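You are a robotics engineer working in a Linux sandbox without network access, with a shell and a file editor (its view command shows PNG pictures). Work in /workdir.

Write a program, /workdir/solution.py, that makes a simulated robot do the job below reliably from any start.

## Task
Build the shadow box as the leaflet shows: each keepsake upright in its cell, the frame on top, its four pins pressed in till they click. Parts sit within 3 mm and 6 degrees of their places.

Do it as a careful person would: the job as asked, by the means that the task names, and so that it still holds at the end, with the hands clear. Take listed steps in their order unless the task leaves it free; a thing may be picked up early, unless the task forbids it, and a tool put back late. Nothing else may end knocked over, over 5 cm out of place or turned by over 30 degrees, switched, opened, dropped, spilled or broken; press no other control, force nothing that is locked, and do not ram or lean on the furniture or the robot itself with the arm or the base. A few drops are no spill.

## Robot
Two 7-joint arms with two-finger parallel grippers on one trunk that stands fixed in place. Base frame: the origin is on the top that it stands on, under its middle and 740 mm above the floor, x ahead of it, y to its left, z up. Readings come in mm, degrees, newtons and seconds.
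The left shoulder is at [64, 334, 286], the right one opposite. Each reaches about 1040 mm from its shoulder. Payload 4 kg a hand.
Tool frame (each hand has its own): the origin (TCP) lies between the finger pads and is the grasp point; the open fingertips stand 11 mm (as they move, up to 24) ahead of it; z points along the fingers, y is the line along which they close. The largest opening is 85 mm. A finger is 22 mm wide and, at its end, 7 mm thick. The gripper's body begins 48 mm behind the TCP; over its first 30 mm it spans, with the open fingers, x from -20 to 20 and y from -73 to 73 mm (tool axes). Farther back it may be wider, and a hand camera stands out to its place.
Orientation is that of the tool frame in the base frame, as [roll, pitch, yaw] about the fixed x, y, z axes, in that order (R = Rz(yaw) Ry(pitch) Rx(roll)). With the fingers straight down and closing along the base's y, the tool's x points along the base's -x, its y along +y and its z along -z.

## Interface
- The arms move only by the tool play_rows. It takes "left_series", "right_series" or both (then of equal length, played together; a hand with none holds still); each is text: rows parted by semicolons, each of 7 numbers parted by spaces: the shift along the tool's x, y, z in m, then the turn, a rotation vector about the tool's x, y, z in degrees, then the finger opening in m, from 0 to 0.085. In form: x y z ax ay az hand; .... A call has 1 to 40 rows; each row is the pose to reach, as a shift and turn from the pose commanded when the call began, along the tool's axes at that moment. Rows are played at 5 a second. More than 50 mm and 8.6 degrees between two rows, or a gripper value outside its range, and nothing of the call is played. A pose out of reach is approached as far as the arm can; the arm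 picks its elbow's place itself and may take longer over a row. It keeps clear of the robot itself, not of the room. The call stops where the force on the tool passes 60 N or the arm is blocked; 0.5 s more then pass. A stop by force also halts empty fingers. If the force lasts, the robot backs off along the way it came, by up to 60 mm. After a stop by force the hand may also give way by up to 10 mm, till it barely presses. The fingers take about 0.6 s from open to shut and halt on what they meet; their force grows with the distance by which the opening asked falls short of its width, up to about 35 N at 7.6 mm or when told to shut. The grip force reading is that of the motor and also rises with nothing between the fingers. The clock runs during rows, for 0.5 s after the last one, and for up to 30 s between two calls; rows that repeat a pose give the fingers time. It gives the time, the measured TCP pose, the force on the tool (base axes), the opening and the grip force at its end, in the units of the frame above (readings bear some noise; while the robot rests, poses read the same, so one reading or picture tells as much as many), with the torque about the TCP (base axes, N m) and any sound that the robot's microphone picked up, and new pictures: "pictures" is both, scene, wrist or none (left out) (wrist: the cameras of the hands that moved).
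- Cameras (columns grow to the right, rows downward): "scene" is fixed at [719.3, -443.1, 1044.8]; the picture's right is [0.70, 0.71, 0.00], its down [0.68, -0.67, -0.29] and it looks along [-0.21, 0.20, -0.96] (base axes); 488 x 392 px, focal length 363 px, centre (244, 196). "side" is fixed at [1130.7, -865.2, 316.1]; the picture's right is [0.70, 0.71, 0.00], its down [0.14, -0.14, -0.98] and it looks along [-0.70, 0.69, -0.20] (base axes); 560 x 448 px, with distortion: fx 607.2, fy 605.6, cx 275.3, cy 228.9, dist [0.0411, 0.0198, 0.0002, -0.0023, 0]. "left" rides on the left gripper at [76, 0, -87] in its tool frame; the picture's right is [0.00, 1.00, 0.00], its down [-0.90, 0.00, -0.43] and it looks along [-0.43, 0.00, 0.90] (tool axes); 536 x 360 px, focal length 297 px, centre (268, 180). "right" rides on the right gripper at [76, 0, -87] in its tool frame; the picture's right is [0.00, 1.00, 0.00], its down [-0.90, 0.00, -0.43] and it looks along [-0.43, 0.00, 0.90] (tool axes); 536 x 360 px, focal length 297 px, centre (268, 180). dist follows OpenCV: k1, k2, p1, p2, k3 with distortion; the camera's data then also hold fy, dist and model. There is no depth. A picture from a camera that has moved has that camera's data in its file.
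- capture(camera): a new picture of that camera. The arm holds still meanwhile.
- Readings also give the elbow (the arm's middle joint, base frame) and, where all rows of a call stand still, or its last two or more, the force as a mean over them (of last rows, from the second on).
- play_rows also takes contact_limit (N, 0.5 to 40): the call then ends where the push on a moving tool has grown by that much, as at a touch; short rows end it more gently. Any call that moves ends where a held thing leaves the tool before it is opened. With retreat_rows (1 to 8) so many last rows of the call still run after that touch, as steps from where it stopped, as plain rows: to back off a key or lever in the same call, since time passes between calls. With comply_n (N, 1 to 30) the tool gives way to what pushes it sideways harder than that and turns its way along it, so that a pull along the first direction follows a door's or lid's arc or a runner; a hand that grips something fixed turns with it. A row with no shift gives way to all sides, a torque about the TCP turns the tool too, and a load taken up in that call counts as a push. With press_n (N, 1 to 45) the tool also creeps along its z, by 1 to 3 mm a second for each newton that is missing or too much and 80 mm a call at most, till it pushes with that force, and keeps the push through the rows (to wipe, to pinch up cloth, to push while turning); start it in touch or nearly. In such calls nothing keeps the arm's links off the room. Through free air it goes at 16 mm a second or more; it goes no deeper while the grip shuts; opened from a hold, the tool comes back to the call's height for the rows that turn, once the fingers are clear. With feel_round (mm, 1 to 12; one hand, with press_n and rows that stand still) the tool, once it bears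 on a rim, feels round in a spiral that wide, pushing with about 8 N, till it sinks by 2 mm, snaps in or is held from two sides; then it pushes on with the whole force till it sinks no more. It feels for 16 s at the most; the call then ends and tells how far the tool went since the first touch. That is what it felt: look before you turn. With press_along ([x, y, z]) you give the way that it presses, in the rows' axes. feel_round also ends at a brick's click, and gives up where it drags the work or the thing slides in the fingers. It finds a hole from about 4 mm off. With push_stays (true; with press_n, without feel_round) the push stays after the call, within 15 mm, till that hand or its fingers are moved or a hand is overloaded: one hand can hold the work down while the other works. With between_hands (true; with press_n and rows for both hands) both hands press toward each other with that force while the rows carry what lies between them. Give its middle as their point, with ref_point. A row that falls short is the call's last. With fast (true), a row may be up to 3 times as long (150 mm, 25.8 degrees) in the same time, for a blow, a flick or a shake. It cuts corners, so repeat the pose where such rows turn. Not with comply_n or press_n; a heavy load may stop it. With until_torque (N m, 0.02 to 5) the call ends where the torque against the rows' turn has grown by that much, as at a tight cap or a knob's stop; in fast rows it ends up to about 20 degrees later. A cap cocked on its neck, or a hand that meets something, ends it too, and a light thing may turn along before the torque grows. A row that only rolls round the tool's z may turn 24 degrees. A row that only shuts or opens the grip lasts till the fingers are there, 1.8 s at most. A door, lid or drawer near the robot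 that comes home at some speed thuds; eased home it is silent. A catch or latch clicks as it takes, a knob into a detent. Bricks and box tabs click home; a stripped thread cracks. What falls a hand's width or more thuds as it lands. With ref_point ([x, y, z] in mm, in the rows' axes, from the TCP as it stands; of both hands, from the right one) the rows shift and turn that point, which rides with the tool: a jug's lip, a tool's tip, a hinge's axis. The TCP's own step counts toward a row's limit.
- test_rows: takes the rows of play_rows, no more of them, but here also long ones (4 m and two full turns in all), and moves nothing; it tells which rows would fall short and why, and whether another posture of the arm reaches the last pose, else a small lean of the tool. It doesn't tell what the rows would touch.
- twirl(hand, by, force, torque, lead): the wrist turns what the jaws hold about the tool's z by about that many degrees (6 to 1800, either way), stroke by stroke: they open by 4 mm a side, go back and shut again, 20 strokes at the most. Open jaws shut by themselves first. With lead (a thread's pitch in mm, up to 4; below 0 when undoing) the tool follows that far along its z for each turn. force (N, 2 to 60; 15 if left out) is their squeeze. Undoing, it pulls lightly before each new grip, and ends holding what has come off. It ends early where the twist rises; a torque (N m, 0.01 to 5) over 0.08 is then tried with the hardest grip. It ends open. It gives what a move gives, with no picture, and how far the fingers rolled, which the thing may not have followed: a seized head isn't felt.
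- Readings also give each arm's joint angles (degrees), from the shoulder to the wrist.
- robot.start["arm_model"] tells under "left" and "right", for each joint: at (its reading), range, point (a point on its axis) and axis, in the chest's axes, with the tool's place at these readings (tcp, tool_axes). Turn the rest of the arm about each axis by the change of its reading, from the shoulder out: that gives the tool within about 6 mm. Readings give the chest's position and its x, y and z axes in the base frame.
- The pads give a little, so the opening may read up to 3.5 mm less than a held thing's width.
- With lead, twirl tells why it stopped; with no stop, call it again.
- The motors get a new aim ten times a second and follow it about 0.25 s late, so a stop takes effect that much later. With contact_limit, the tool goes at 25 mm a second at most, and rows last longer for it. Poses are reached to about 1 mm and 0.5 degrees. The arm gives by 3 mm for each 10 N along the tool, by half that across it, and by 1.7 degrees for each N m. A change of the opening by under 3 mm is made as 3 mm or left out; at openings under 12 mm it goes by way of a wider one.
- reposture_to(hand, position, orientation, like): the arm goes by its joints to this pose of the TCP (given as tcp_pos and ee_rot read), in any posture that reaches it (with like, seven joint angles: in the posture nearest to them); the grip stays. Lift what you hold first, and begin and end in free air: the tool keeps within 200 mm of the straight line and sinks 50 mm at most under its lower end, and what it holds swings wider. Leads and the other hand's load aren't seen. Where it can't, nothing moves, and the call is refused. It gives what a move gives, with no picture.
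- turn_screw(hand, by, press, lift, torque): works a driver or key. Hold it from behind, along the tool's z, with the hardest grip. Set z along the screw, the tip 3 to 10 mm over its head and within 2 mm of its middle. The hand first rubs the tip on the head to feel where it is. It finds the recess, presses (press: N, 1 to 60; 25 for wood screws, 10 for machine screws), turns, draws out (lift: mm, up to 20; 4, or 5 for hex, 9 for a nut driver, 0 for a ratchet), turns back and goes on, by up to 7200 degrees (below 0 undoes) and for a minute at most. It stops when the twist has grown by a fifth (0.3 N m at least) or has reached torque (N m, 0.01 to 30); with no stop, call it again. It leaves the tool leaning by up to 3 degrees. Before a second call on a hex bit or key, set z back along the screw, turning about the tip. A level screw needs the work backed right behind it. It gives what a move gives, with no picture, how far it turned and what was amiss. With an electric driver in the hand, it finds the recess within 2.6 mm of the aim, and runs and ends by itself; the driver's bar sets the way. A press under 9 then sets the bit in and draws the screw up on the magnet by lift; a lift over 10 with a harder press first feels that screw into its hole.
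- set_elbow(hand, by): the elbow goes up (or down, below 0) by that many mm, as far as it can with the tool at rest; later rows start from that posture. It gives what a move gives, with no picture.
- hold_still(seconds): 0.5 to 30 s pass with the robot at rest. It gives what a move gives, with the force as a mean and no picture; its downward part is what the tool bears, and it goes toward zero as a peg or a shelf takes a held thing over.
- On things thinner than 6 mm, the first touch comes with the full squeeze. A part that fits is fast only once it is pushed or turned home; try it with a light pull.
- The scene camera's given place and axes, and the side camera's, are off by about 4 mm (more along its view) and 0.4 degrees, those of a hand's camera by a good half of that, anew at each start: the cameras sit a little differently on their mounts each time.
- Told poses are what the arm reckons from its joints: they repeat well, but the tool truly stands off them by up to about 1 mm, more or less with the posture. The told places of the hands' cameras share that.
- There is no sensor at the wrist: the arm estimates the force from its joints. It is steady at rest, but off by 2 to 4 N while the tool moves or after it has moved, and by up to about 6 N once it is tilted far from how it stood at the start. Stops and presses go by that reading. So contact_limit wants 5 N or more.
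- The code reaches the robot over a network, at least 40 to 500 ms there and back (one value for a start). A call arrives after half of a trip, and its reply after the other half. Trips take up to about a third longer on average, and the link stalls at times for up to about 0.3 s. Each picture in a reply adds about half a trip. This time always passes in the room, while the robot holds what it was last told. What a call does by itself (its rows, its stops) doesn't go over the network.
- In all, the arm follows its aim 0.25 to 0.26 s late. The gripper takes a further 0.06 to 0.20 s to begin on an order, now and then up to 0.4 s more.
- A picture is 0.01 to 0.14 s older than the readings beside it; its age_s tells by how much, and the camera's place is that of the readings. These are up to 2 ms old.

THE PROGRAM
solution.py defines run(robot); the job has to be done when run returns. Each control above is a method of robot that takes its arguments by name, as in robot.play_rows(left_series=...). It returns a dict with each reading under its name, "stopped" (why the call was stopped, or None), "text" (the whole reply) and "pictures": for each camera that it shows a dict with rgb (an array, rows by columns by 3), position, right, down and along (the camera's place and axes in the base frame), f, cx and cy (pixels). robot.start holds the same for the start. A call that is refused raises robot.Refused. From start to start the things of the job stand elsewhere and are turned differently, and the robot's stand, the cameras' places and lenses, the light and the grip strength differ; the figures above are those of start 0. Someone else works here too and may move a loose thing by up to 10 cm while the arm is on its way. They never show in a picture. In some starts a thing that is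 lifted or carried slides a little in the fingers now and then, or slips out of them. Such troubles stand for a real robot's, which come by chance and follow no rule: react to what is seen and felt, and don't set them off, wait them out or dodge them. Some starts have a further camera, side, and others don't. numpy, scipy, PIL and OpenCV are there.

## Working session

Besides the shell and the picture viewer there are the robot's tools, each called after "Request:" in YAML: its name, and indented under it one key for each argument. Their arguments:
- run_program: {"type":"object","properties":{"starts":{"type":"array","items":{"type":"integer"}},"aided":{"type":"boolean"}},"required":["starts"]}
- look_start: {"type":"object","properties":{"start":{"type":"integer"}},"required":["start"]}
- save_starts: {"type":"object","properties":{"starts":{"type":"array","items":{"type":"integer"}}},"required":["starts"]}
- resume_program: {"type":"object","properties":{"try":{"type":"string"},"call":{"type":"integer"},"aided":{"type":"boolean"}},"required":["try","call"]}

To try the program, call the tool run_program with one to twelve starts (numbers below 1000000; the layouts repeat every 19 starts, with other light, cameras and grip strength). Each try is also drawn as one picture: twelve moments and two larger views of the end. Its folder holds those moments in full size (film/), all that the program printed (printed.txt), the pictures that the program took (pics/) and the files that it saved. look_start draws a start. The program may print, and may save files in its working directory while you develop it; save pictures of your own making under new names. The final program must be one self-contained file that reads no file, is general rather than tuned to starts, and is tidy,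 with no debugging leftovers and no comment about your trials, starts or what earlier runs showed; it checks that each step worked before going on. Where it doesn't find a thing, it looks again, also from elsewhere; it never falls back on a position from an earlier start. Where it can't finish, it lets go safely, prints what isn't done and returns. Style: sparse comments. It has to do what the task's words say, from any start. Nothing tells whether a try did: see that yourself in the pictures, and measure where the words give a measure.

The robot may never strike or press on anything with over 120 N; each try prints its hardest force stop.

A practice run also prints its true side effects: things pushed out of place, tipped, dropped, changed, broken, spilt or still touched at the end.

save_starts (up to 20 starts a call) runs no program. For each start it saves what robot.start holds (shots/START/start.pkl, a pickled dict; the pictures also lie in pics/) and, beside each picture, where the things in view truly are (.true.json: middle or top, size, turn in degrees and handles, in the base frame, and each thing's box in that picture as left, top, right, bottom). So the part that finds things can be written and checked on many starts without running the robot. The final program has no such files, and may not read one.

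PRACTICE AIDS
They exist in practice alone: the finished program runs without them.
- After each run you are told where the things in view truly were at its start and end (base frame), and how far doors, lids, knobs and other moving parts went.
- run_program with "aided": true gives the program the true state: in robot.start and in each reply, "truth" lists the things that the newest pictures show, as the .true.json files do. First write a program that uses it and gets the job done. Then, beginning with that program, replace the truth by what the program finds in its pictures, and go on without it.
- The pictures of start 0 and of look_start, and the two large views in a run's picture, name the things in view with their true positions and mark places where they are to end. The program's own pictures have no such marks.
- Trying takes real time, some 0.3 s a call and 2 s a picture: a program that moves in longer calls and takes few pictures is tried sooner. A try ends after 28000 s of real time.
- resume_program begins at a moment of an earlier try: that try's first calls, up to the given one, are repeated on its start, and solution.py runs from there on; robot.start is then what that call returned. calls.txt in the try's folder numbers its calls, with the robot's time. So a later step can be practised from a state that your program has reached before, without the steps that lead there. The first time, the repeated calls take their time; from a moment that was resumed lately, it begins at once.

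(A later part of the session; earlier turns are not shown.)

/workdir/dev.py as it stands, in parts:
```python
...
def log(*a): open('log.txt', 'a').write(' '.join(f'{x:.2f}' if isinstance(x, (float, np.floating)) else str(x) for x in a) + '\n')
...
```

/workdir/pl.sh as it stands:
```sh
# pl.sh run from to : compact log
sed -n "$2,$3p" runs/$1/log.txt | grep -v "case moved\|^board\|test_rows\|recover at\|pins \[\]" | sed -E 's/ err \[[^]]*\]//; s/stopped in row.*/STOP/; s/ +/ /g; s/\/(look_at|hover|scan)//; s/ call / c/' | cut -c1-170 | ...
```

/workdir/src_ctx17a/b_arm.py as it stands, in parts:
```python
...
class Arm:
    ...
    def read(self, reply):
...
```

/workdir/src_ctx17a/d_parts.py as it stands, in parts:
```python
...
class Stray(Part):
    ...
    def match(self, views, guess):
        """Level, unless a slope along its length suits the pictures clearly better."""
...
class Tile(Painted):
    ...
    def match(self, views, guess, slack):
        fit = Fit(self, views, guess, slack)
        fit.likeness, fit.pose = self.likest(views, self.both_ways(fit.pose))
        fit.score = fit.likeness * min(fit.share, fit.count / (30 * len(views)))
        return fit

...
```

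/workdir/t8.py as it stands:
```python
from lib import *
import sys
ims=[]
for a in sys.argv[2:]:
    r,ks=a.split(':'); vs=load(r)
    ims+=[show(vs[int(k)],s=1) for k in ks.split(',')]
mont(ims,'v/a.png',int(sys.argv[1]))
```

```bash
cd /workdir && awk '$1>=559 && $1<=578' runs/136_start147/trace.txt | sed -E 's/ q \[[^]]*\]//; s/ +/ /g' | cut -c1-130;  ./pl.sh 136_start147 338 470 | grep -v pressed | cut -c1-200 | head -70
```

```text
559 1017.5 right at [ 431.4 -121.6 93.5] rot [179.9, -3.2, 133.4] F [ 1.8 -0.1 -4.2] w 12.8 []
560 1020.2 right at [ 431.3 -121.9 82.8] rot [-180.0, -3.4, 133.3] F [ 2.1 2. -3.9] w 12.8 []
561 1021.2 right at [ 431.2 -121.6 87.6] rot [-180.0, -3.2, 133.4] F [ 2.8 0.4 -4. ] w 12.8 []
562 1022.4 right at [ 434.1 -121.1 94. ] rot [180.0, -3.4, 133.4] F [ 1.7 2.7 -6.5] w 12.8 []
563 1025.1 right at [ 434.3 -121.6 83.1] rot [180.0, -3.4, 133.4] F [ 0.9 1.8 -4.7] w 12.8 []
564 1026.1 right at [ 434.5 -122.2 87.6] rot [180.0, -3.2, 133.3] F [ 2.9 0.4 -5.3] w 12.8 []
565 1027.2 right at [ 431.7 -124.6 93.7] rot [179.9, -3.2, 133.4] F [ 1.7 0.2 -5. ] w 12.8 []
566 1029.8 right at [ 431.6 -124.4 84.5] rot [-180.0, -3.3, 133.4] F [ 0.2 2.6 -1.4] w 12.8 []
567 1030.9 right at [ 431.7 -124.3 88.8] rot [-180.0, -3.3, 133.4] F [ 1.6 1.3 -1.5] w 12.8 []
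568 1031.9 right at [ 436.7 -126.7 93.4] rot [180.0, -3.3, 133.3] F [ 0.4 0.3 -1.8] w 12.8 []
569 1033.2 right at [ 436.6 -126.6 93.1] rot [180.0, -3.3, 133.4] F [-0.3 1.2 -0.6] w 12.8 ["stopped in row 3 (right hand): the fo
570 1036.0 right at [172.7 -52.8 75.6] rot [-180.0, 0.1, 180.0] F [2.4 0.3 6. ] w 12.8 []
571 1037.2 right at [172.3 -53.2 75.5] rot [-179.9, -0.1, -179.9] F [ 1.6 1.1 -1.6] w 12.8 ["stopped in row 2 (right hand): the fo
572 1038.8 right at [172.6 -53. 75.5] rot [-179.9, -0.1, -179.9] F [ 2. 1.4 -1.7] w 17.6 []
573 1040.5 right at [172.7 -52.6 100.2] rot [-180.0, 0.0, -179.9] F [ 1.3 1.5 -1.4] w 17.6 []
574 1043.5 right at [227.8 -97.7 231.8] rot [173.8, 2.8, 117.6] F [ 0. 1.7 -1.5] w 17.6 []
575 1046.5 right at [ 300.7 -155.9 301.4] rot [171.0, -13.5, 35.6] F [ 0.8 -0.1 -1. ] w 17.6 []
576 1048.2 right at [ 330.6 -180.3 329.7] rot [-179.9, -20.0, 0.1] F [ 0.5 1.6 -1.6] w 17.6 []
577 1050.0 right at [ 330.5 -180.3 329.5] rot [-179.8, -20.0, -0.1] F [ 0.2 1. -1.4] w 85.1 []
578 1051.2 right at [ 330.5 -180.3 329.5] rot [-179.8, -20.0, -0.1] F [ 0.2 0.9 -1.4] w 85.1 []
STEP a pin 1040.50
 #79 pin_views r c579pins [('lying', 221.0, -48.0, 37.0, 125, 0.79), ('lying', 274.0, 32.0, 6.0, -134, 0.59), ('lying', 449.0, 72.0, 6.0, 159, 0.48)]
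 plan right 1.88 0.00 13
 #80 pins_near r c583 close [('standing', 223.6, -52.9, 31.2, -18, 0.93)]
 plan right 0.03 0.00 13
 elbow right [ 28.6 31.5 -56.3 122.8 42.5 49.5 -67.5]
 #81 take_pin r c590 two views [ 0.05 0.1 -0.3 0.01 -0.03 0. ] 0.87
 gripped at [223.2 -52.7 57.3] F [ 1.7 1.7 -1.8] w 12.80 
 #82 insert_pin r c597 in hand [-0.05 0.11 0.28 -0.13 3.36 0. ] 0.88 47.84 12.80
 hole [-0.2 2.09] 1.00 16.00
 peck 6.3 at [ 426.2 -120. 86.5] F [ 0.9 1.1 -0.7] w 12.80 
 in 10.8 at [ 426.6 -119.7 82. ] F [-0.3 0. 2.5] w 12.80 
 cp 2 c616
STEP a pin 1116.00
 plan left 7.00 2.00 13.00
 #84 pins_near l c626 close [('lying', 274.7, 32.2, 6.4, -131, 0.83)]
 plan left 8.03 3.00 13.00
 #85 take_pin l c651 two views [-0.04 0.11 -0.07 -0.45 -1.33 -0. ] 0.76
 gripped at [270.2 27.2 26.4] F [-3. -1.5 6. ] w 12.80 
 laid at [ 294.7 -214.6 34.3] F [-3.1 1. 0.3] w 12.80 
 plan right 0.15 0.00 13
 #86 pins_near r c669 close [('lying', 302.7, -219.0, 14.5, -179, 0.89)]
 plan right 0.44 0.00 13
 #87 take_pin r c676 two views [ 0.01 -0.06 -0.03 -0.2 -3.27 -0. ] 0.83
 gripped at [ 317.5 -217.9 34.4] F [1.5 2.3 3.3] w 12.80 
 elbow right [-43.2 46.2 -48.7 105.6 2.6 50.4 38.3]
 elbow right [-46.5 73.2 -35.6 75.6 -32.3 69.2 129.8]
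 #88 insert_pin r c686 in hand [-0.63 -0.06 -0.77 -0.03 -0.43 0. ] 0.88 26.06 12.80
 hole [-1.01 -0.37] 1.00 8.00
 peck 5.9 at [ 598.1 -317.7 76.1] F [ 1. 3.2 -0.2] w 12.80 
 in 9.0 at [ 598.2 -317.7 73. ] F [-1.4 1.9 6.9] w 12.80 
 stirred 11.9 at [ 598.2 -317.6 70.1] F [1. 2.2 3.9] w 12.80 
 elbow right [ 26.1 46.1 41.3 82.9 -32.2 62.9 -5.3]
 cp 1 c707
STEP a pin 1255.80
 plan right 5.18 0.00 13
 #90 pins_near r c713 close []
 #91 pin_views r c718 #92 pin_views r c722 #93 pin_views l c729 #94 pin_views l c733 #95 pin_views r c740 #96 pin_views r c744pins [('lying', 455.0, 59.0, 7.0, -171, 0.17)]
 plan right 7.25 0.00 13
 #97 pins_near r c749 close []
 elbow right [-18. 43.4 -34.2 86.8 10. 60.9 105.4]
 #98 look_at_case r c753pins [('upended', 468.0, -210.0, 48.0, -136, 0.64)]
 plan right 5.47 1.33 13
 #99 pins_near r c758 close []
SETBACK a pin no loose pin is to be seen 
STEP a pin 1341.50
 #100 pin_views r c765 #101 pin_views r c769 #102 pin_views l c776 #103 pin_views l c780 #104 pin_views r c787 #105 pin_views r c791
```

```bash
cd /workdir && python3 - <<'EOF'
import glob,re
for d in sorted(glob.glob('runs/136_*')):
    L=open(d+'/log.txt').read().split('\n')
    cur=[]
    for i,l in enumerate(L):
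        if 'insert_pin/hover' in l and l.startswith('    #') and 'in hand' in L[i+1]:
            x=[float(x) for x in re.findall(r'-?\d+\.?\d*',L[i+1])]
            cur.append('\n   '+l.split()[0]+'H[%.1f %.1f %.1f|%.0f %.0f]'%(x[0],x[1],x[2],x[3],x[4]))
        m=re.match(r'\s+(peck|in|stirred) (-?[\d.]+) at \[(.*?)\].* F \[(.*?)\]',l)
        if m: cur.append(m[1][0]+m[2]+('!' if 'stopped' in l else '')+'/%.0f'%float(m[4].split()[2]))
    print(d[14:],*cur)
EOF
```

```text
140 
   #80H[-0.2 0.5 0.2|0 2] p4.5/2 i11.5/5 
   #88H[-0.6 0.1 0.1|0 4] p4.6/-0 i11.2/2 
   #94H[-0.0 -0.4 -0.1|-1 3] p4.7/0 i10.2/3 
   #104H[0.1 -0.2 -0.1|1 -1] p5.1/2 i10.8/3
141 
   #72H[-0.3 0.1 0.0|-0 2] p4.5/2 i10.5/5 
   #78H[-0.5 -0.1 0.1|0 1] p5.2/4 i11.1/6 
   #84H[-0.5 -0.5 -0.0|-0 2] p4.5/3 i10.3/6 
   #96H[-0.1 0.6 -0.1|1 1] p4.9/3 i11.3/5
142 
   #82H[-0.2 0.5 -0.1|1 2] p5.4/2 i7.6/10 s7.7/8 s7.9/7 s8.1/9 
   #88H[-0.8 0.3 0.4|1 -0] p5.0/3 i10.8/7 
   #94H[0.0 0.8 -0.1|1 -4] p5.3/2 i11.5/4 
   #103H[-0.4 0.4 -0.1|1 2] p4.8/4 i11.0/7
143 
   #77H[-0.3 0.6 -0.1|1 -3] p4.5/3 i6.6/9 s6.6/5 s6.7/5 s6.8/5 
   #83H[-0.1 0.4 -0.1|1 0] p5.4/0 i11.4/4 
   #89H[0.3 0.2 -0.3|-0 2] p5.4/-1 i11.4/3 
   #95H[-0.0 -0.1 -0.1|1 2] p5.7/-1 i11.4/2
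144 
   #113H[0.0 -0.3 -0.1|-0 -1] p5.0/2 i11.4/4 
   #119H[-0.1 -0.1 -0.1|-0 0] p5.1/2 i11.0/4 
   #125H[-0.0 0.2 0.1|2 -1] p4.7/3 i7.4/11 s7.6/10 s7.5/10 s7.6/8 
   #134H[-0.7 -0.1 0.1|-0 5] p5.4/4 i11.6/6 
   #145H[0.1 -0.2 -0.2|1 2] p5.0/4 i10.5/7
145 
   #77H[-1.0 0.8 -0.7|1 -2] p4.5/3 i10.7/4 
   #83H[0.4 0.3 -0.2|1 -1] p4.7/4 i10.5/8 
   #90H[-0.4 -0.3 -0.0|-1 2] p5.8/1 i7.8/8 s7.9/6 s8.1/6 s8.1/5 
   #97H[-0.4 -0.3 -0.0|-1 3] p5.7/2 i11.8/4
146 
   #77H[0.2 0.2 0.3|0 3] p6.2/2 i10.5/6 
   #84H[-0.1 -0.3 -0.1|-0 0] p4.7/3 i10.2/7 
   #88H[-0.4 -0.2 -0.1|-1 5] p5.1/3 i11.2/5 
   #97H[-0.3 0.5 0.8|2 2] p5.8/1 i10.7/4
147 
   #74H[0.1 0.0 -0.2|-1 -1] p4.7/1 i6.5/9 s7.7/4 s9.2/4 s10.5/4 
   #78H[-0.1 -0.0 1.1|0 -3] p3.9/4 p0.9!/-0 p3.2!/-6 p4.4/-4 p4.1/-5 p2.7/-1 p-5.9!/-1 
   #82H[-0.1 0.1 0.3|-0 3] p6.3/-1 i10.8/2 
   #88H[-0.6 -0.1 -0.8|-0 -0] p5.9/-0 i9.0/7 s11.9/4
148 
   #93H[-0.8 -0.2 -0.5|-0 -0] p4.1/2 p2.4!/1 p1.5!/0 p5.6/-0 i6.1!/-0 s6.1/6 s5.8/5 s5.8/6 
   #94H[0.2 -0.4 -0.1|-0 -1]
149 
   #77H[-0.6 0.2 0.1|1 2] p5.0/1 i11.9/3 
   #83H[-0.0 0.0 -0.2|-0 1] p4.3/4 p2.5/5 p5.8/0 i7.0/9 s7.0/6 s7.1/6 s7.1/6 
   #89H[-0.5 -0.1 0.1|0 -1] p5.2/5 i12.2/6 
   #98H[-0.4 -0.0 -0.0|-0 2] p4.9/4 i10.8/4
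150 
   #83H[0.1 -0.2 -0.2|-0 3] p4.2/4 p2.6/5 p0.5!/2 p4.7/3 i6.8/11 s6.9/8 s7.0/7 s7.2/7 
   #87H[0.2 0.1 0.2|1 -1] p6.4/-2 i10.7/3 
   #93H[0.0 -0.1 -0.2|0 4] p5.3/-0 i11.3/1 
   #100H[-0.9 -0.7 0.2|-0 3] p5.4/2 i11.3/5
151 
   #74H[-0.2 0.1 -0.1|-0 2] p5.2/1 i7.7/10 s7.8/10 s9.1/5 s11.2/3 
   #80H[-0.5 0.2 0.1|0 1] p5.3/2 i12.2/6 
   #86H[-0.2 -0.2 -0.1|-0 3] p5.4/1 i8.0/9 s8.0/8 s8.4/7 s8.5/8 
   #92H[-0.5 0.4 0.0|0 0] p5.6/2 i12.4/4
```

```bash
cd /workdir && ./pl.sh 136_start144 478 545 | cut -c1-150; echo; ./pl.sh 136_start144 84 160 | cut -c1-170; echo; ./pl.sh 136_start150 31 62 | cut -c1-170
```

```text
 close [('lying', 301.9, -211.4, 14.4, -172, 0.87)]
 plan right 0.39 0.00 13
 #124 take_pin r c886 two views [ 0.11 -0.01 -0.07 0.14 -2.09 0. ] 0.82
 gripped at [ 316.1 -209.2 34.6] F [-0.3 0.9 -0.5] w 12.80 
 elbow right [-40.4 47.1 -49.5 103.6 4.9 53.1 39.1]
 elbow right [-45. 75.2 -39.6 71.9 -25.9 71.5 126.2]
 #125 insert_pin r c896 in hand [-0.03 0.16 0.15 1.76 -0.93 -0. ] 0.85 18.90 12.80
 hole [0.71 0.51] 1.00 11.00
 peck 4.7 at [ 595.3 -300.2 75.3] F [-0.4 0.4 3.2] w 12.80 
 in 7.4 at [ 595.6 -300.1 72.6] F [-1.4 -1.3 11.1] w 12.80 
 stirred 7.6 at [ 595.8 -300.1 72.4] F [-1.2 0. 10.1] w 12.80 
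 stirred 7.5 at [ 595.8 -299.2 72.5] F [ 0.5 0.1 10.1] w 12.80 
 stirred 7.6 at [ 595.3 -299.2 72.4] F [-0.8 0. 8.2] w 12.80 
 elbow right [ 28.9 46.1 42.8 83.8 -33.4 63.2 -0.9]
 #126 press_pin r c911 pressed 4.9 at [ 594.9 -278.4 88.6] F [-1.2 1.3 0.1] w 0.00 
 pressed 4.9 at [ 594.7 -279.8 88.6] F [-1.2 1.2 -0.5] w 0.00 
 pressed 1.4 at [ 593.9 -278.8 85.1] F [-1.3 0.1 0.4] w 0.00 
 pressed -1.4 at [ 594. -278.8 82.3] F [-1.8 0.4 0.8] w 0.00 
 pressed -4.7 at [ 594.4 -280.3 79. ] F [-1.1 -0.6 0.1] w 0.00 
SETBACK a pin not in its hole
 #127 pins_near r c921 close []
 #128 pin_views r c925 #129 pin_views r c929pins [('lying', 201.0, -9.0, 6.0, -138, 0.41)]
 plan right 5.90 0.00 13
 #130 pins_near r c934 close [('lying', 210.9, -5.5, 6.2, -7, 0.75)]
 plan left 11.00 0.00 13.00
 #131 take_pin l c943 two views [-1.02 -0.65 -0.45 -1.06 -0.51 0. ] 0.81
 gripped at [205.8 -6.2 24.2] F [-0.6 2.1 4.5] w 12.80 
 laid at [ 307.4 -213.9 34.1] F [-0.4 0.3 1.4] w 12.80 
 plan right 0.12 0.00 13
 #132 pins_near r c961 close [('lying', 304.3, -216.1, 14.4, -180, 0.86)]
 plan right 0.40 0.00 13
 #133 take_pin r c968 two views [ 0.55 0.07 -0.09 -0. -1.67 -0. ] 0.77
 gripped at [ 319.2 -216. 34.7] F [1.4 0.5 4.2] w 12.80 
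 elbow right [-39.4 46. -47.2 104.1 2.9 53.3 34.9]
 elbow right [-43. 70.8 -34.8 72.9 -31.4 74.2 127.4]
 #134 insert_pin r c979 in hand [-0.71 -0.11 0.05 -0.35 4.6 -0. ] 0.86 27.79 12.80
 hole [ 0.59 -0.89] 1.00 12.00
 peck 5.4 at [ 594.4 -298.5 77.4] F [-1.3 1.8 4.2] w 12.80 
 in 11.6 at [ 594.6 -298.4 71.2] F [-3.3 1.9 5.6] w 12.80 
SETBACK a pin it cannot be brought to a hole 
STEP a pin 1783.10
 elbow right [ 30. 46.7 44.9 83.9 -34.9 63.9 0.3]
 #135 press_pin r c992 pressed 6.6 at [ 595.5 -279.7 90.2] F [-1. -0.9 4.6] w 0.00 
 pressed 5.6 at [ 594.4 -279.6 89.2] F [-0.4 -0.5 4.2] w 0.00 
 pressed 5.5 at [ 594.7 -279.5 89.1] F [-1.1 -0.4 7.7] w 0.00 
 pressed 4.5 at [ 595.5 -279.1 88.1] F [-1.6 -1.5 11.9] w 0.00 
 pressed 0.8 at [ 594.4 -279.3 84.4] F [-1.3 -1. 10.5] w 0.00 

 elbow right [ -7.5 57.3 -37.2 55.3 34.9 73.7 53.5]
 #26 find_dividers r c153dividers [(157, array([ 743.8, -240.1, 30. , -2.4, 0. ]))]
 #27 take_standing r c157 seen [-0.06 0.15 -0. -0. 0. 0.04] 0.73 53.80
 gripped at [ 739.4 -240.1 41.5] F [-0.9 2.7 1.5] w 2.70 
 elbow right [-13.6 52.4 -34.1 78.8 9.1 49.6 72.1]
 #28 square_up r c168 on wall 3.3 at [ 497.8 -113.5 77. ] F [0.8 1.3 0.2] w 2.70 STOP
 rocked 2.8 at [ 497.7 -114.1 76.4] F [0.2 1.4 4.5] w 2.70 
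 eased 2.7 at [ 498.2 -114.1 76.3] F [-0.6 1.3 2. ] w 2.70 
 #29 fit_divider r c175 in hand [-0.62 -0.03 -0.04 0. 0.02 0.15] 0.32 10.78 2.70
SETBACK a short divider it does not sit in the fingers as it should 
STEP a short divider 311.90
 #30 find_dividers r c185dividers [(157, array([ 743.7, -239.9, 30. , -2.4, 0. ]))]
 #31 find_dividers r c189dividers [(157, array([ 743.7, -239.9, 30. , -2.4, 0. ]))]
 #32 find_dividers r c193dividers [(157, array([ 743.7, -239.9, 30. , -2.4, 0. ])), (157, array([ 744.5, -239.9, 30. , -2.4, 0.1]))]
 #33 find_dividers r c197dividers [(157, array([ 743.7, -239.9, 30. , -2.4, 0. ])), (157, array([ 744.5, -239.9, 30. , -2.4, 0.1]))]
 #34 find_stray r c202 #35 look_at_case r c205 #36 find_stray r c208 #37 find_stray r c212 stray [ 739.7 -240. 20. 177.5 0. ] -> [ 682.9 -384.8 31.5 -180. 0. ] False 0.05
 #38 take_standing r c216 seen [-0.01 0.11 -0. -0. 0. -0.02] 0.72 53.39
 gripped at [ 738.5 -239.6 41.2] F [-1.1 0.9 0.6] w 2.70 
SETBACK a short divider it slipped out of the fingers 
STEP a short divider 390.00
 #39 find_dividers r c227dividers []
 #40 find_dividers r c231dividers []
 #41 find_dividers r c235dividers []
 #42 find_dividers r c239dividers []
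 #43 find_stray r c244 #44 look_at_case r c247 #45 find_stray r c251 #46 find_stray r c255 stray [ 678.9 -208. 20. -134.9 0. ] -> [ 720.5 -249.4 22.9 30.1 3.8] False 0.49
 plan right -2.28 2.75 26
 in the way at [ 767. -222.6 50.7] F [-0.2 0.4 0.8] w 34.00 STOP
SETBACK a short divider something is in the way of the fingers 
STEP a short divider 459.60
 #47 find_dividers r c264dividers []
 #48 find_dividers r c268dividers []
 #49 find_dividers r c272dividers []
 #50 find_dividers r c276dividers []
 #51 find_stray r c281 #52 look_at_case r c284 #53 find_stray r c288 #54 find_stray r c292 stray [ 727.1 -260.6 21.4 -146.2 90. ] -> [ 720.6 -252.4 22.2 31.7 4.5] False 0
 plan right -2.30 2.75 26
 in the way at [ 766. -224.5 50.9] F [-1. 2. 0.] w 34.40 STOP
SETBACK a short divider something is in the way of the fingers 
STEP a short divider 531.30
 #55 find_dividers r c304dividers []

STEP a long divider 123.20
 #14 find_dividers r c62dividers [(157, array([ 745.6, -273.2, 30. , -0.1, 0. ])), (181, array([ 746.5, -306. , 29.9, -0.2, 0.2])), (181, array([ 745.5, -338.9, 29.9, 0.2
 #15 take_standing r c66 seen [-0.55 0.17 -0. 0. 0. 0.01] 0.40 29.65
 gripped at [ 752.9 -306. 42.2] F [-0.5 -0.7 -0.6] w 2.90 
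 #16 square_up r c74 on wall 12.3 at [ 513.3 -110.7 86. ] F [-0.8 0.3 1.9] w 0.00 STOP
 rocked 8.6 at [ 513. -111.5 82.3] F [0.9 0.5 0. ] w 0.00 
 eased 8.4 at [ 514. -111.4 82.1] F [0.6 0.1 0.4] w 0.00 
 #17 fit_divider r c81 in hand [-7.5 0. 0. 0. 0. -0. ] 0.00 0.00 0.00
SETBACK a long divider it does not sit in the fingers as it should 
STEP a long divider 168.90
 #18 find_dividers r c87dividers [(157, array([ 745.7, -273. , 30. , 0. , 0.1])), (181, array([ 746.8, -339. , 29.9, -0.2, 0.2]))]
 #19 find_dividers r c91dividers [(157, array([ 745.7, -273. , 30. , 0. , 0.1])), (181, array([ 746.8, -339. , 29.9, -0.2, 0.2])), (157, array([ 745.3, -273.5, 30. , -0.1
 #20 find_dividers r c95dividers [(157, array([ 745.7, -273. , 30. , 0. , 0.1])), (181, array([ 746.8, -339. , 29.9, -0.2, 0.2])), (157, array([ 745.3, -273.5, 30. , -0.1
 #21 find_dividers r c99dividers [(157, array([ 745.7, -273. , 30. , 0. , 0.1])), (181, array([ 746.8, -339. , 29.9, -0.2, 0.2])), (157, array([ 745.3, -273.5, 30. , -0.1
 #22 find_stray r c104 #23 look_at_case r c107 #24 find_stray r c110 #25 find_stray r c114 stray [ 508.3 -159.3 20. 179.7 0. ] -> [ 509.3 -116.3 38.9 12.9 0.3] False 0.74
 plan right -3.60 3.10 26
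 gripped at [ 449.8 -129.5 59.7] F [-1. 1.1 4.8] w 25.90 
```

```bash
cd /workdir && awk '$1>=896 && $1<=911' runs/136_start144/trace.txt | sed -E 's/ q \[[^]]*\]//; s/ +/ /g' | cut -c1-130; rm -f v/a.png; python3 t8.py 3 136_start144:125,126,127,29,28,129; python3 - <<'EOF'
import glob,re
for d in sorted(glob.glob('runs/136_*')+glob.glob('runs/131_*')+glob.glob('runs/093_*')):
    L=open(d+'/log.txt').read().split('\n')
    cur=[];stuck=False
    for i,l in enumerate(L+['STEP']):
        m=re.match(r'\s+(in|stirred|pressed) (-?[\d.]+) at \[(.*?)\].* F \[(.*?)\]',l)
        if m:
            cur.append(m[1][0]+m[2]+'/%.0f'%float(m[4].split()[2])+('*' if 'snap' in l else ''))
        if l.startswith(('STEP','SETB')):
            if any(c[0]=='s' for c in cur): print(d[5:8],d[14:],*cur)
            cur=[]
EOF
```

```text
897 1618.2 right at [ 594.9 -299.9 85. ] rot [-175.3, -70.3, 84.4] F [-0.8 1.8 1.8] w 12.8 []
898 1620.8 right at [ 595.3 -300.2 75.3] rot [-175.6, -70.2, 84.7] F [-0.4 0.4 3.2] w 12.8 []
899 1622.4 right at [ 595.6 -300.1 72.6] rot [-175.8, -70.6, 85.0] F [-1.4 -1.3 11.1] w 12.8 []
900 1625.5 right at [ 595.8 -300.1 72.4] rot [-175.0, -70.8, 84.2] F [-1.2 0. 10.1] w 12.8 []
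901 1628.6 right at [ 595.8 -299.2 72.5] rot [-175.4, -70.8, 84.5] F [ 0.5 0.1 10.1] w 12.8 []
902 1631.6 right at [ 595.3 -299.2 72.4] rot [-174.9, -70.7, 84.1] F [-0.8 0. 8.2] w 12.8 []
903 1633.5 right at [ 595.3 -299.2 72.3] rot [-174.9, -70.7, 84.1] F [-0.1 1.4 1.6] w 21.6 []
904 1635.2 right at [ 595. -300.1 94.2] rot [-175.0, -70.7, 84.2] F [-1.1 1.5 1.4] w 21.6 []
905 1636.0 right at [ 594.6 -299.5 120.7] rot [-175.2, -70.2, 84.3] F [-0.6 2.6 1.6] w 21.6 []
906 1637.7 right at [ 594.8 -299.4 120.6] rot [-175.3, -70.2, 84.4] F [-0.5 2.6 1.7] w 0.0 []
907 1640.7 right at [ 595.4 -289. 120.3] rot [-150.1, -16.8, 26.4] F [-1.2 2.1 -0.1] w 0.0 []
908 1643.6 right at [ 595.2 -279. 120. ] rot [-179.9, 0.0, -21.2] F [0.2 0.1 0.1] w 0.0 []
909 1645.3 right at [ 595.4 -278.7 120. ] rot [-179.8, 0.0, -21.1] F [-0.5 -0.1 0.2] w 0.0 ['right hand out of reach, approached a
910 1646.4 right at [ 595.2 -278.8 119.8] rot [-179.9, 0.1, -21.1] F [-0.5 -0.1 0.1] w 0.0 []
131 128 i7.1/9 s7.1/6 s7.1/5 s7.1/5 p7.1/5 p6.0/3 p5.0/6 p5.0/10 p4.7/14 p4.2/17 p3.9/22 p3.4/24 p-1.2/21*
131 129 i9.9/6 s11.1/6 p6.6/6 p5.5/4 p5.1/8 p5.0/12 p3.5/15 p3.4/18 p-0.8/16*
131 130 i7.3/8 s7.4/5 s7.5/5 s7.6/6 p7.4/6 p6.5/5 p5.7/7 p5.6/11 p5.6/13 p5.2/17 p4.4/20 p3.9/23 p-0.5/22*
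131 132 i9.8/5 s10.0/5 p7.6/5 p5.7/2 p5.8/9 p5.6/13 p3.9/15 p3.8/20 p-1.0/19*
131 133 i7.1/8 s7.2/7 s7.2/6 s7.1/5 p6.6/5 p6.3/4 p5.5/7 p5.4/11 p5.2/15 p4.6/18 p4.0/21 p-1.0/17*
131 135 i8.3/9 s8.4/8 s8.6/9 s11.1/4 p7.4/5 p6.6/4 p5.8/7 p5.7/12 p5.3/15 p4.6/18 p-0.2/17*
131 139 i9.4/5 s9.5/4 s10.1/4 p6.3/4 p5.3/2 p5.1/9 p4.4/13 p3.2/16 p2.5/20 p2.2/24 p-2.3/23*
136 142 i7.6/10 s7.7/8 s7.9/7 s8.1/9 p11.1/10 p6.7/5 p5.1/7 p4.9/12 p4.8/14 p4.6/18 p3.7/23 p3.1/25 p-1.5/24*
136 143 i6.6/9 s6.6/5 s6.7/5 s6.8/5 p12.0/9 p7.4/4 p5.8/7 p5.6/11 p5.9/14 p5.8/18 p5.7/21 p1.4/18 p-0.7/21*
136 144 i7.4/11 s7.6/10 s7.5/10 s7.6/8 p4.9/0 p4.9/-0 p1.4/0 p-1.4/1 p-4.7/0
136 145 i7.8/8 s7.9/6 s8.1/6 s8.1/5 p7.3/6 p5.8/2 p5.5/6 p5.0/11 p4.6/14 p3.9/16 p3.5/21 p3.1/25 p-1.7/23*
136 147 i6.5/9 s7.7/4 s9.2/4 s10.5/4 p6.8/4 p5.7/2 p5.6/6 p5.1/11 p4.6/12 p3.9/16 p3.3/19 p-1.4/18*
136 147 i9.0/7 s11.9/4 p6.3/3 p5.5/3 p5.2/7 p4.5/10 p3.7/14 p-1.2/11*
136 148 i6.1/-0 s6.1/6 s5.8/5 s5.8/6
136 149 i7.0/9 s7.0/6 s7.1/6 s7.1/6 p7.5/7 p6.8/4 p6.0/7 p5.3/10 p5.3/14 p5.1/18 p0.3/17*
136 150 i6.8/11 s6.9/8 s7.0/7 s7.2/7 p5.8/4 p5.8/3 p5.6/7 p5.0/10 p4.4/12 p0.1/10*
136 151 i7.7/10 s7.8/10 s9.1/5 s11.2/3 p7.4/6 p5.9/2 p5.5/8 p5.1/10 p4.5/15 p3.8/19 p3.3/23 p-1.6/21*
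136 151 i8.0/9 s8.0/8 s8.4/7 s8.5/8 p7.0/6 p5.5/3 p5.3/8 p5.0/11 p4.1/15 p3.7/19 p3.0/24 p-1.6/19*
```

View /workdir/v/a.png

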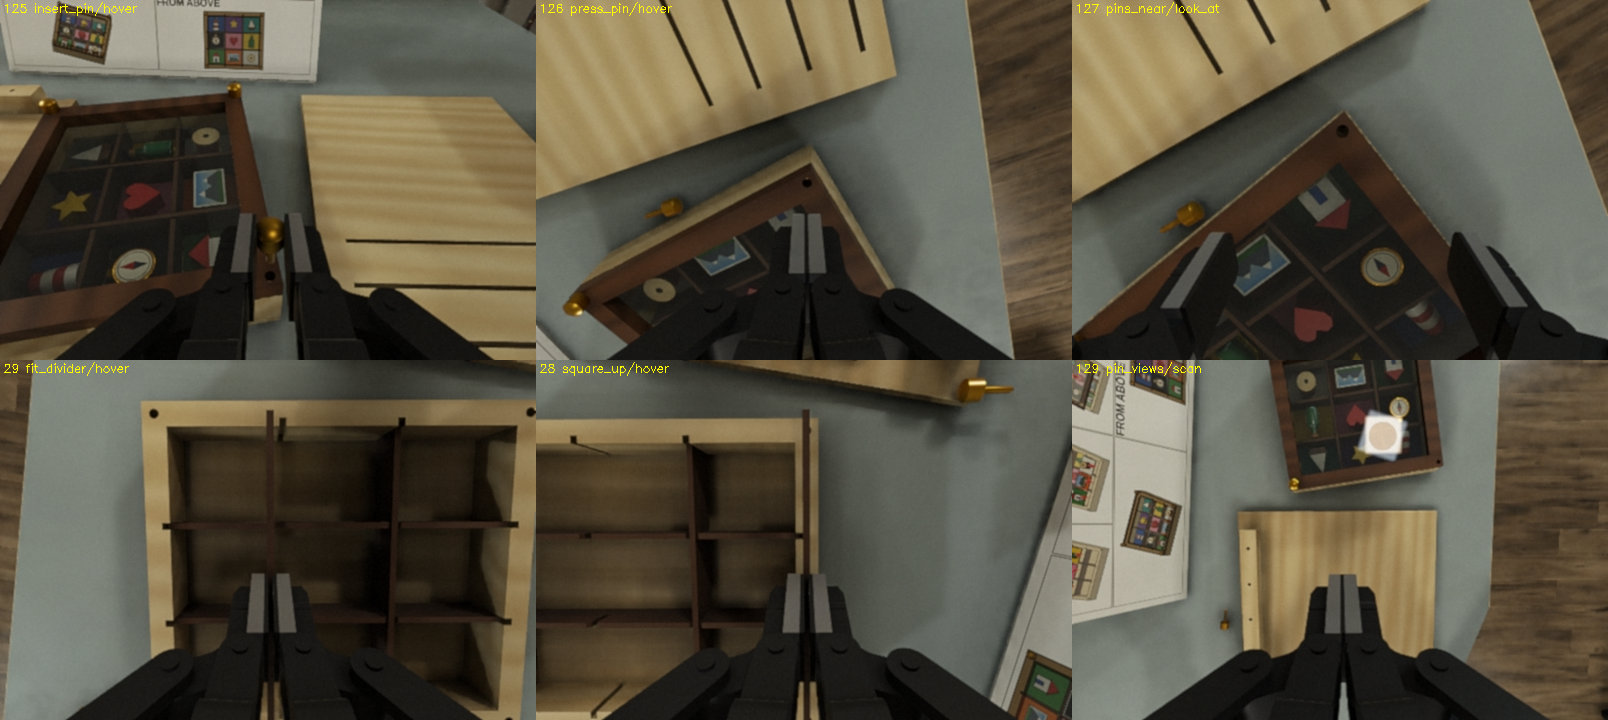

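```bash
cd /workdir && wc -l src/*.py && grep -n "def " src/f_job.py
```

```text
   122 src/a_geometry.py
   238 src/b_arm.py
   265 src/c_vision.py
   495 src/d_parts.py
   324 src/e_bench.py
   741 src/f_job.py
  2185 total
7:    def __init__(self, robot):
12:    def steps(self):
22:    def begin(self):
30:    def survey(self):
39:    def find_dividers(self, length):
52:    def find_stray(self, k, standing, anywhere):
54:        def strays(views, box):
59:        def places():
80:    def take_standing(self, part, T, grasp):
91:    def make_room(self, T, pinch):
112:    def take_flat(self, part, T, grasp, standing):
138:    def take_divider(self, k, grasp):
156:    def fit_divider(self, k):
171:    def square_up(self, held, wall):
187:    def lower_divider(self, slot, held, side):
189:        def tool(across, height, roll=0, along=0):
192:        def caught():
197:        def short_by():
222:    def best_of(self, fits):
224:        def score(fit):
233:    def locate(self, tile):
255:    def takes(self, tile, T):
261:    def setting(self, arm, grasp, cell):
266:    def ways_to_cell(self, tile, cell, T):
273:    def afloat(self, T, view):
278:    def see_tile(self, tile, T):
295:    def take_tile(self, tile, T, ways):
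309:    def wedged(self, T):
315:    def plate_grasp(self, T):
320:    def wriggle(self, hold):
322:        def pull():
337:    def work_loose(self, tile, T):
378:    def bring_near(self, tile, cell, T):
389:        def ways(T):
399:    def set_tile(self, tile, cell, grasp):
401:        def tool(place, opening=grasp.width):
422:    def inspect(self, tile, cell):
432:    def fit_tile(self, tile, cell):
433:        def seated(T):
453:    def find_frame(self):
466:    def take_frame(self):
482:    def fit_frame(self):
510:    def footing(self, point):
514:    def pin_views(self):
523:    def find_pin(self):
545:    def pins_near(self, T):
552:    def ways_with_pin(self, fit):
559:        def takes(arms, grasps):
575:    def awkward(self, T):
581:    def layouts(self):
588:    def take_pin(self, fit, view):
605:    def see_hole(self, k, view):
614:    def insert_pin(self, held, end):
627:    def feel_for_hole(self, goal, held):
629:        def sinks(T):
650:    def sink_pin(self, touching):
652:        def depth():
665:    def press_pin(self, k):
694:    def fit_pin(self):
715:def succeeds(robot, name, task):
725:def work(job, steps):
739:def run(robot):
```

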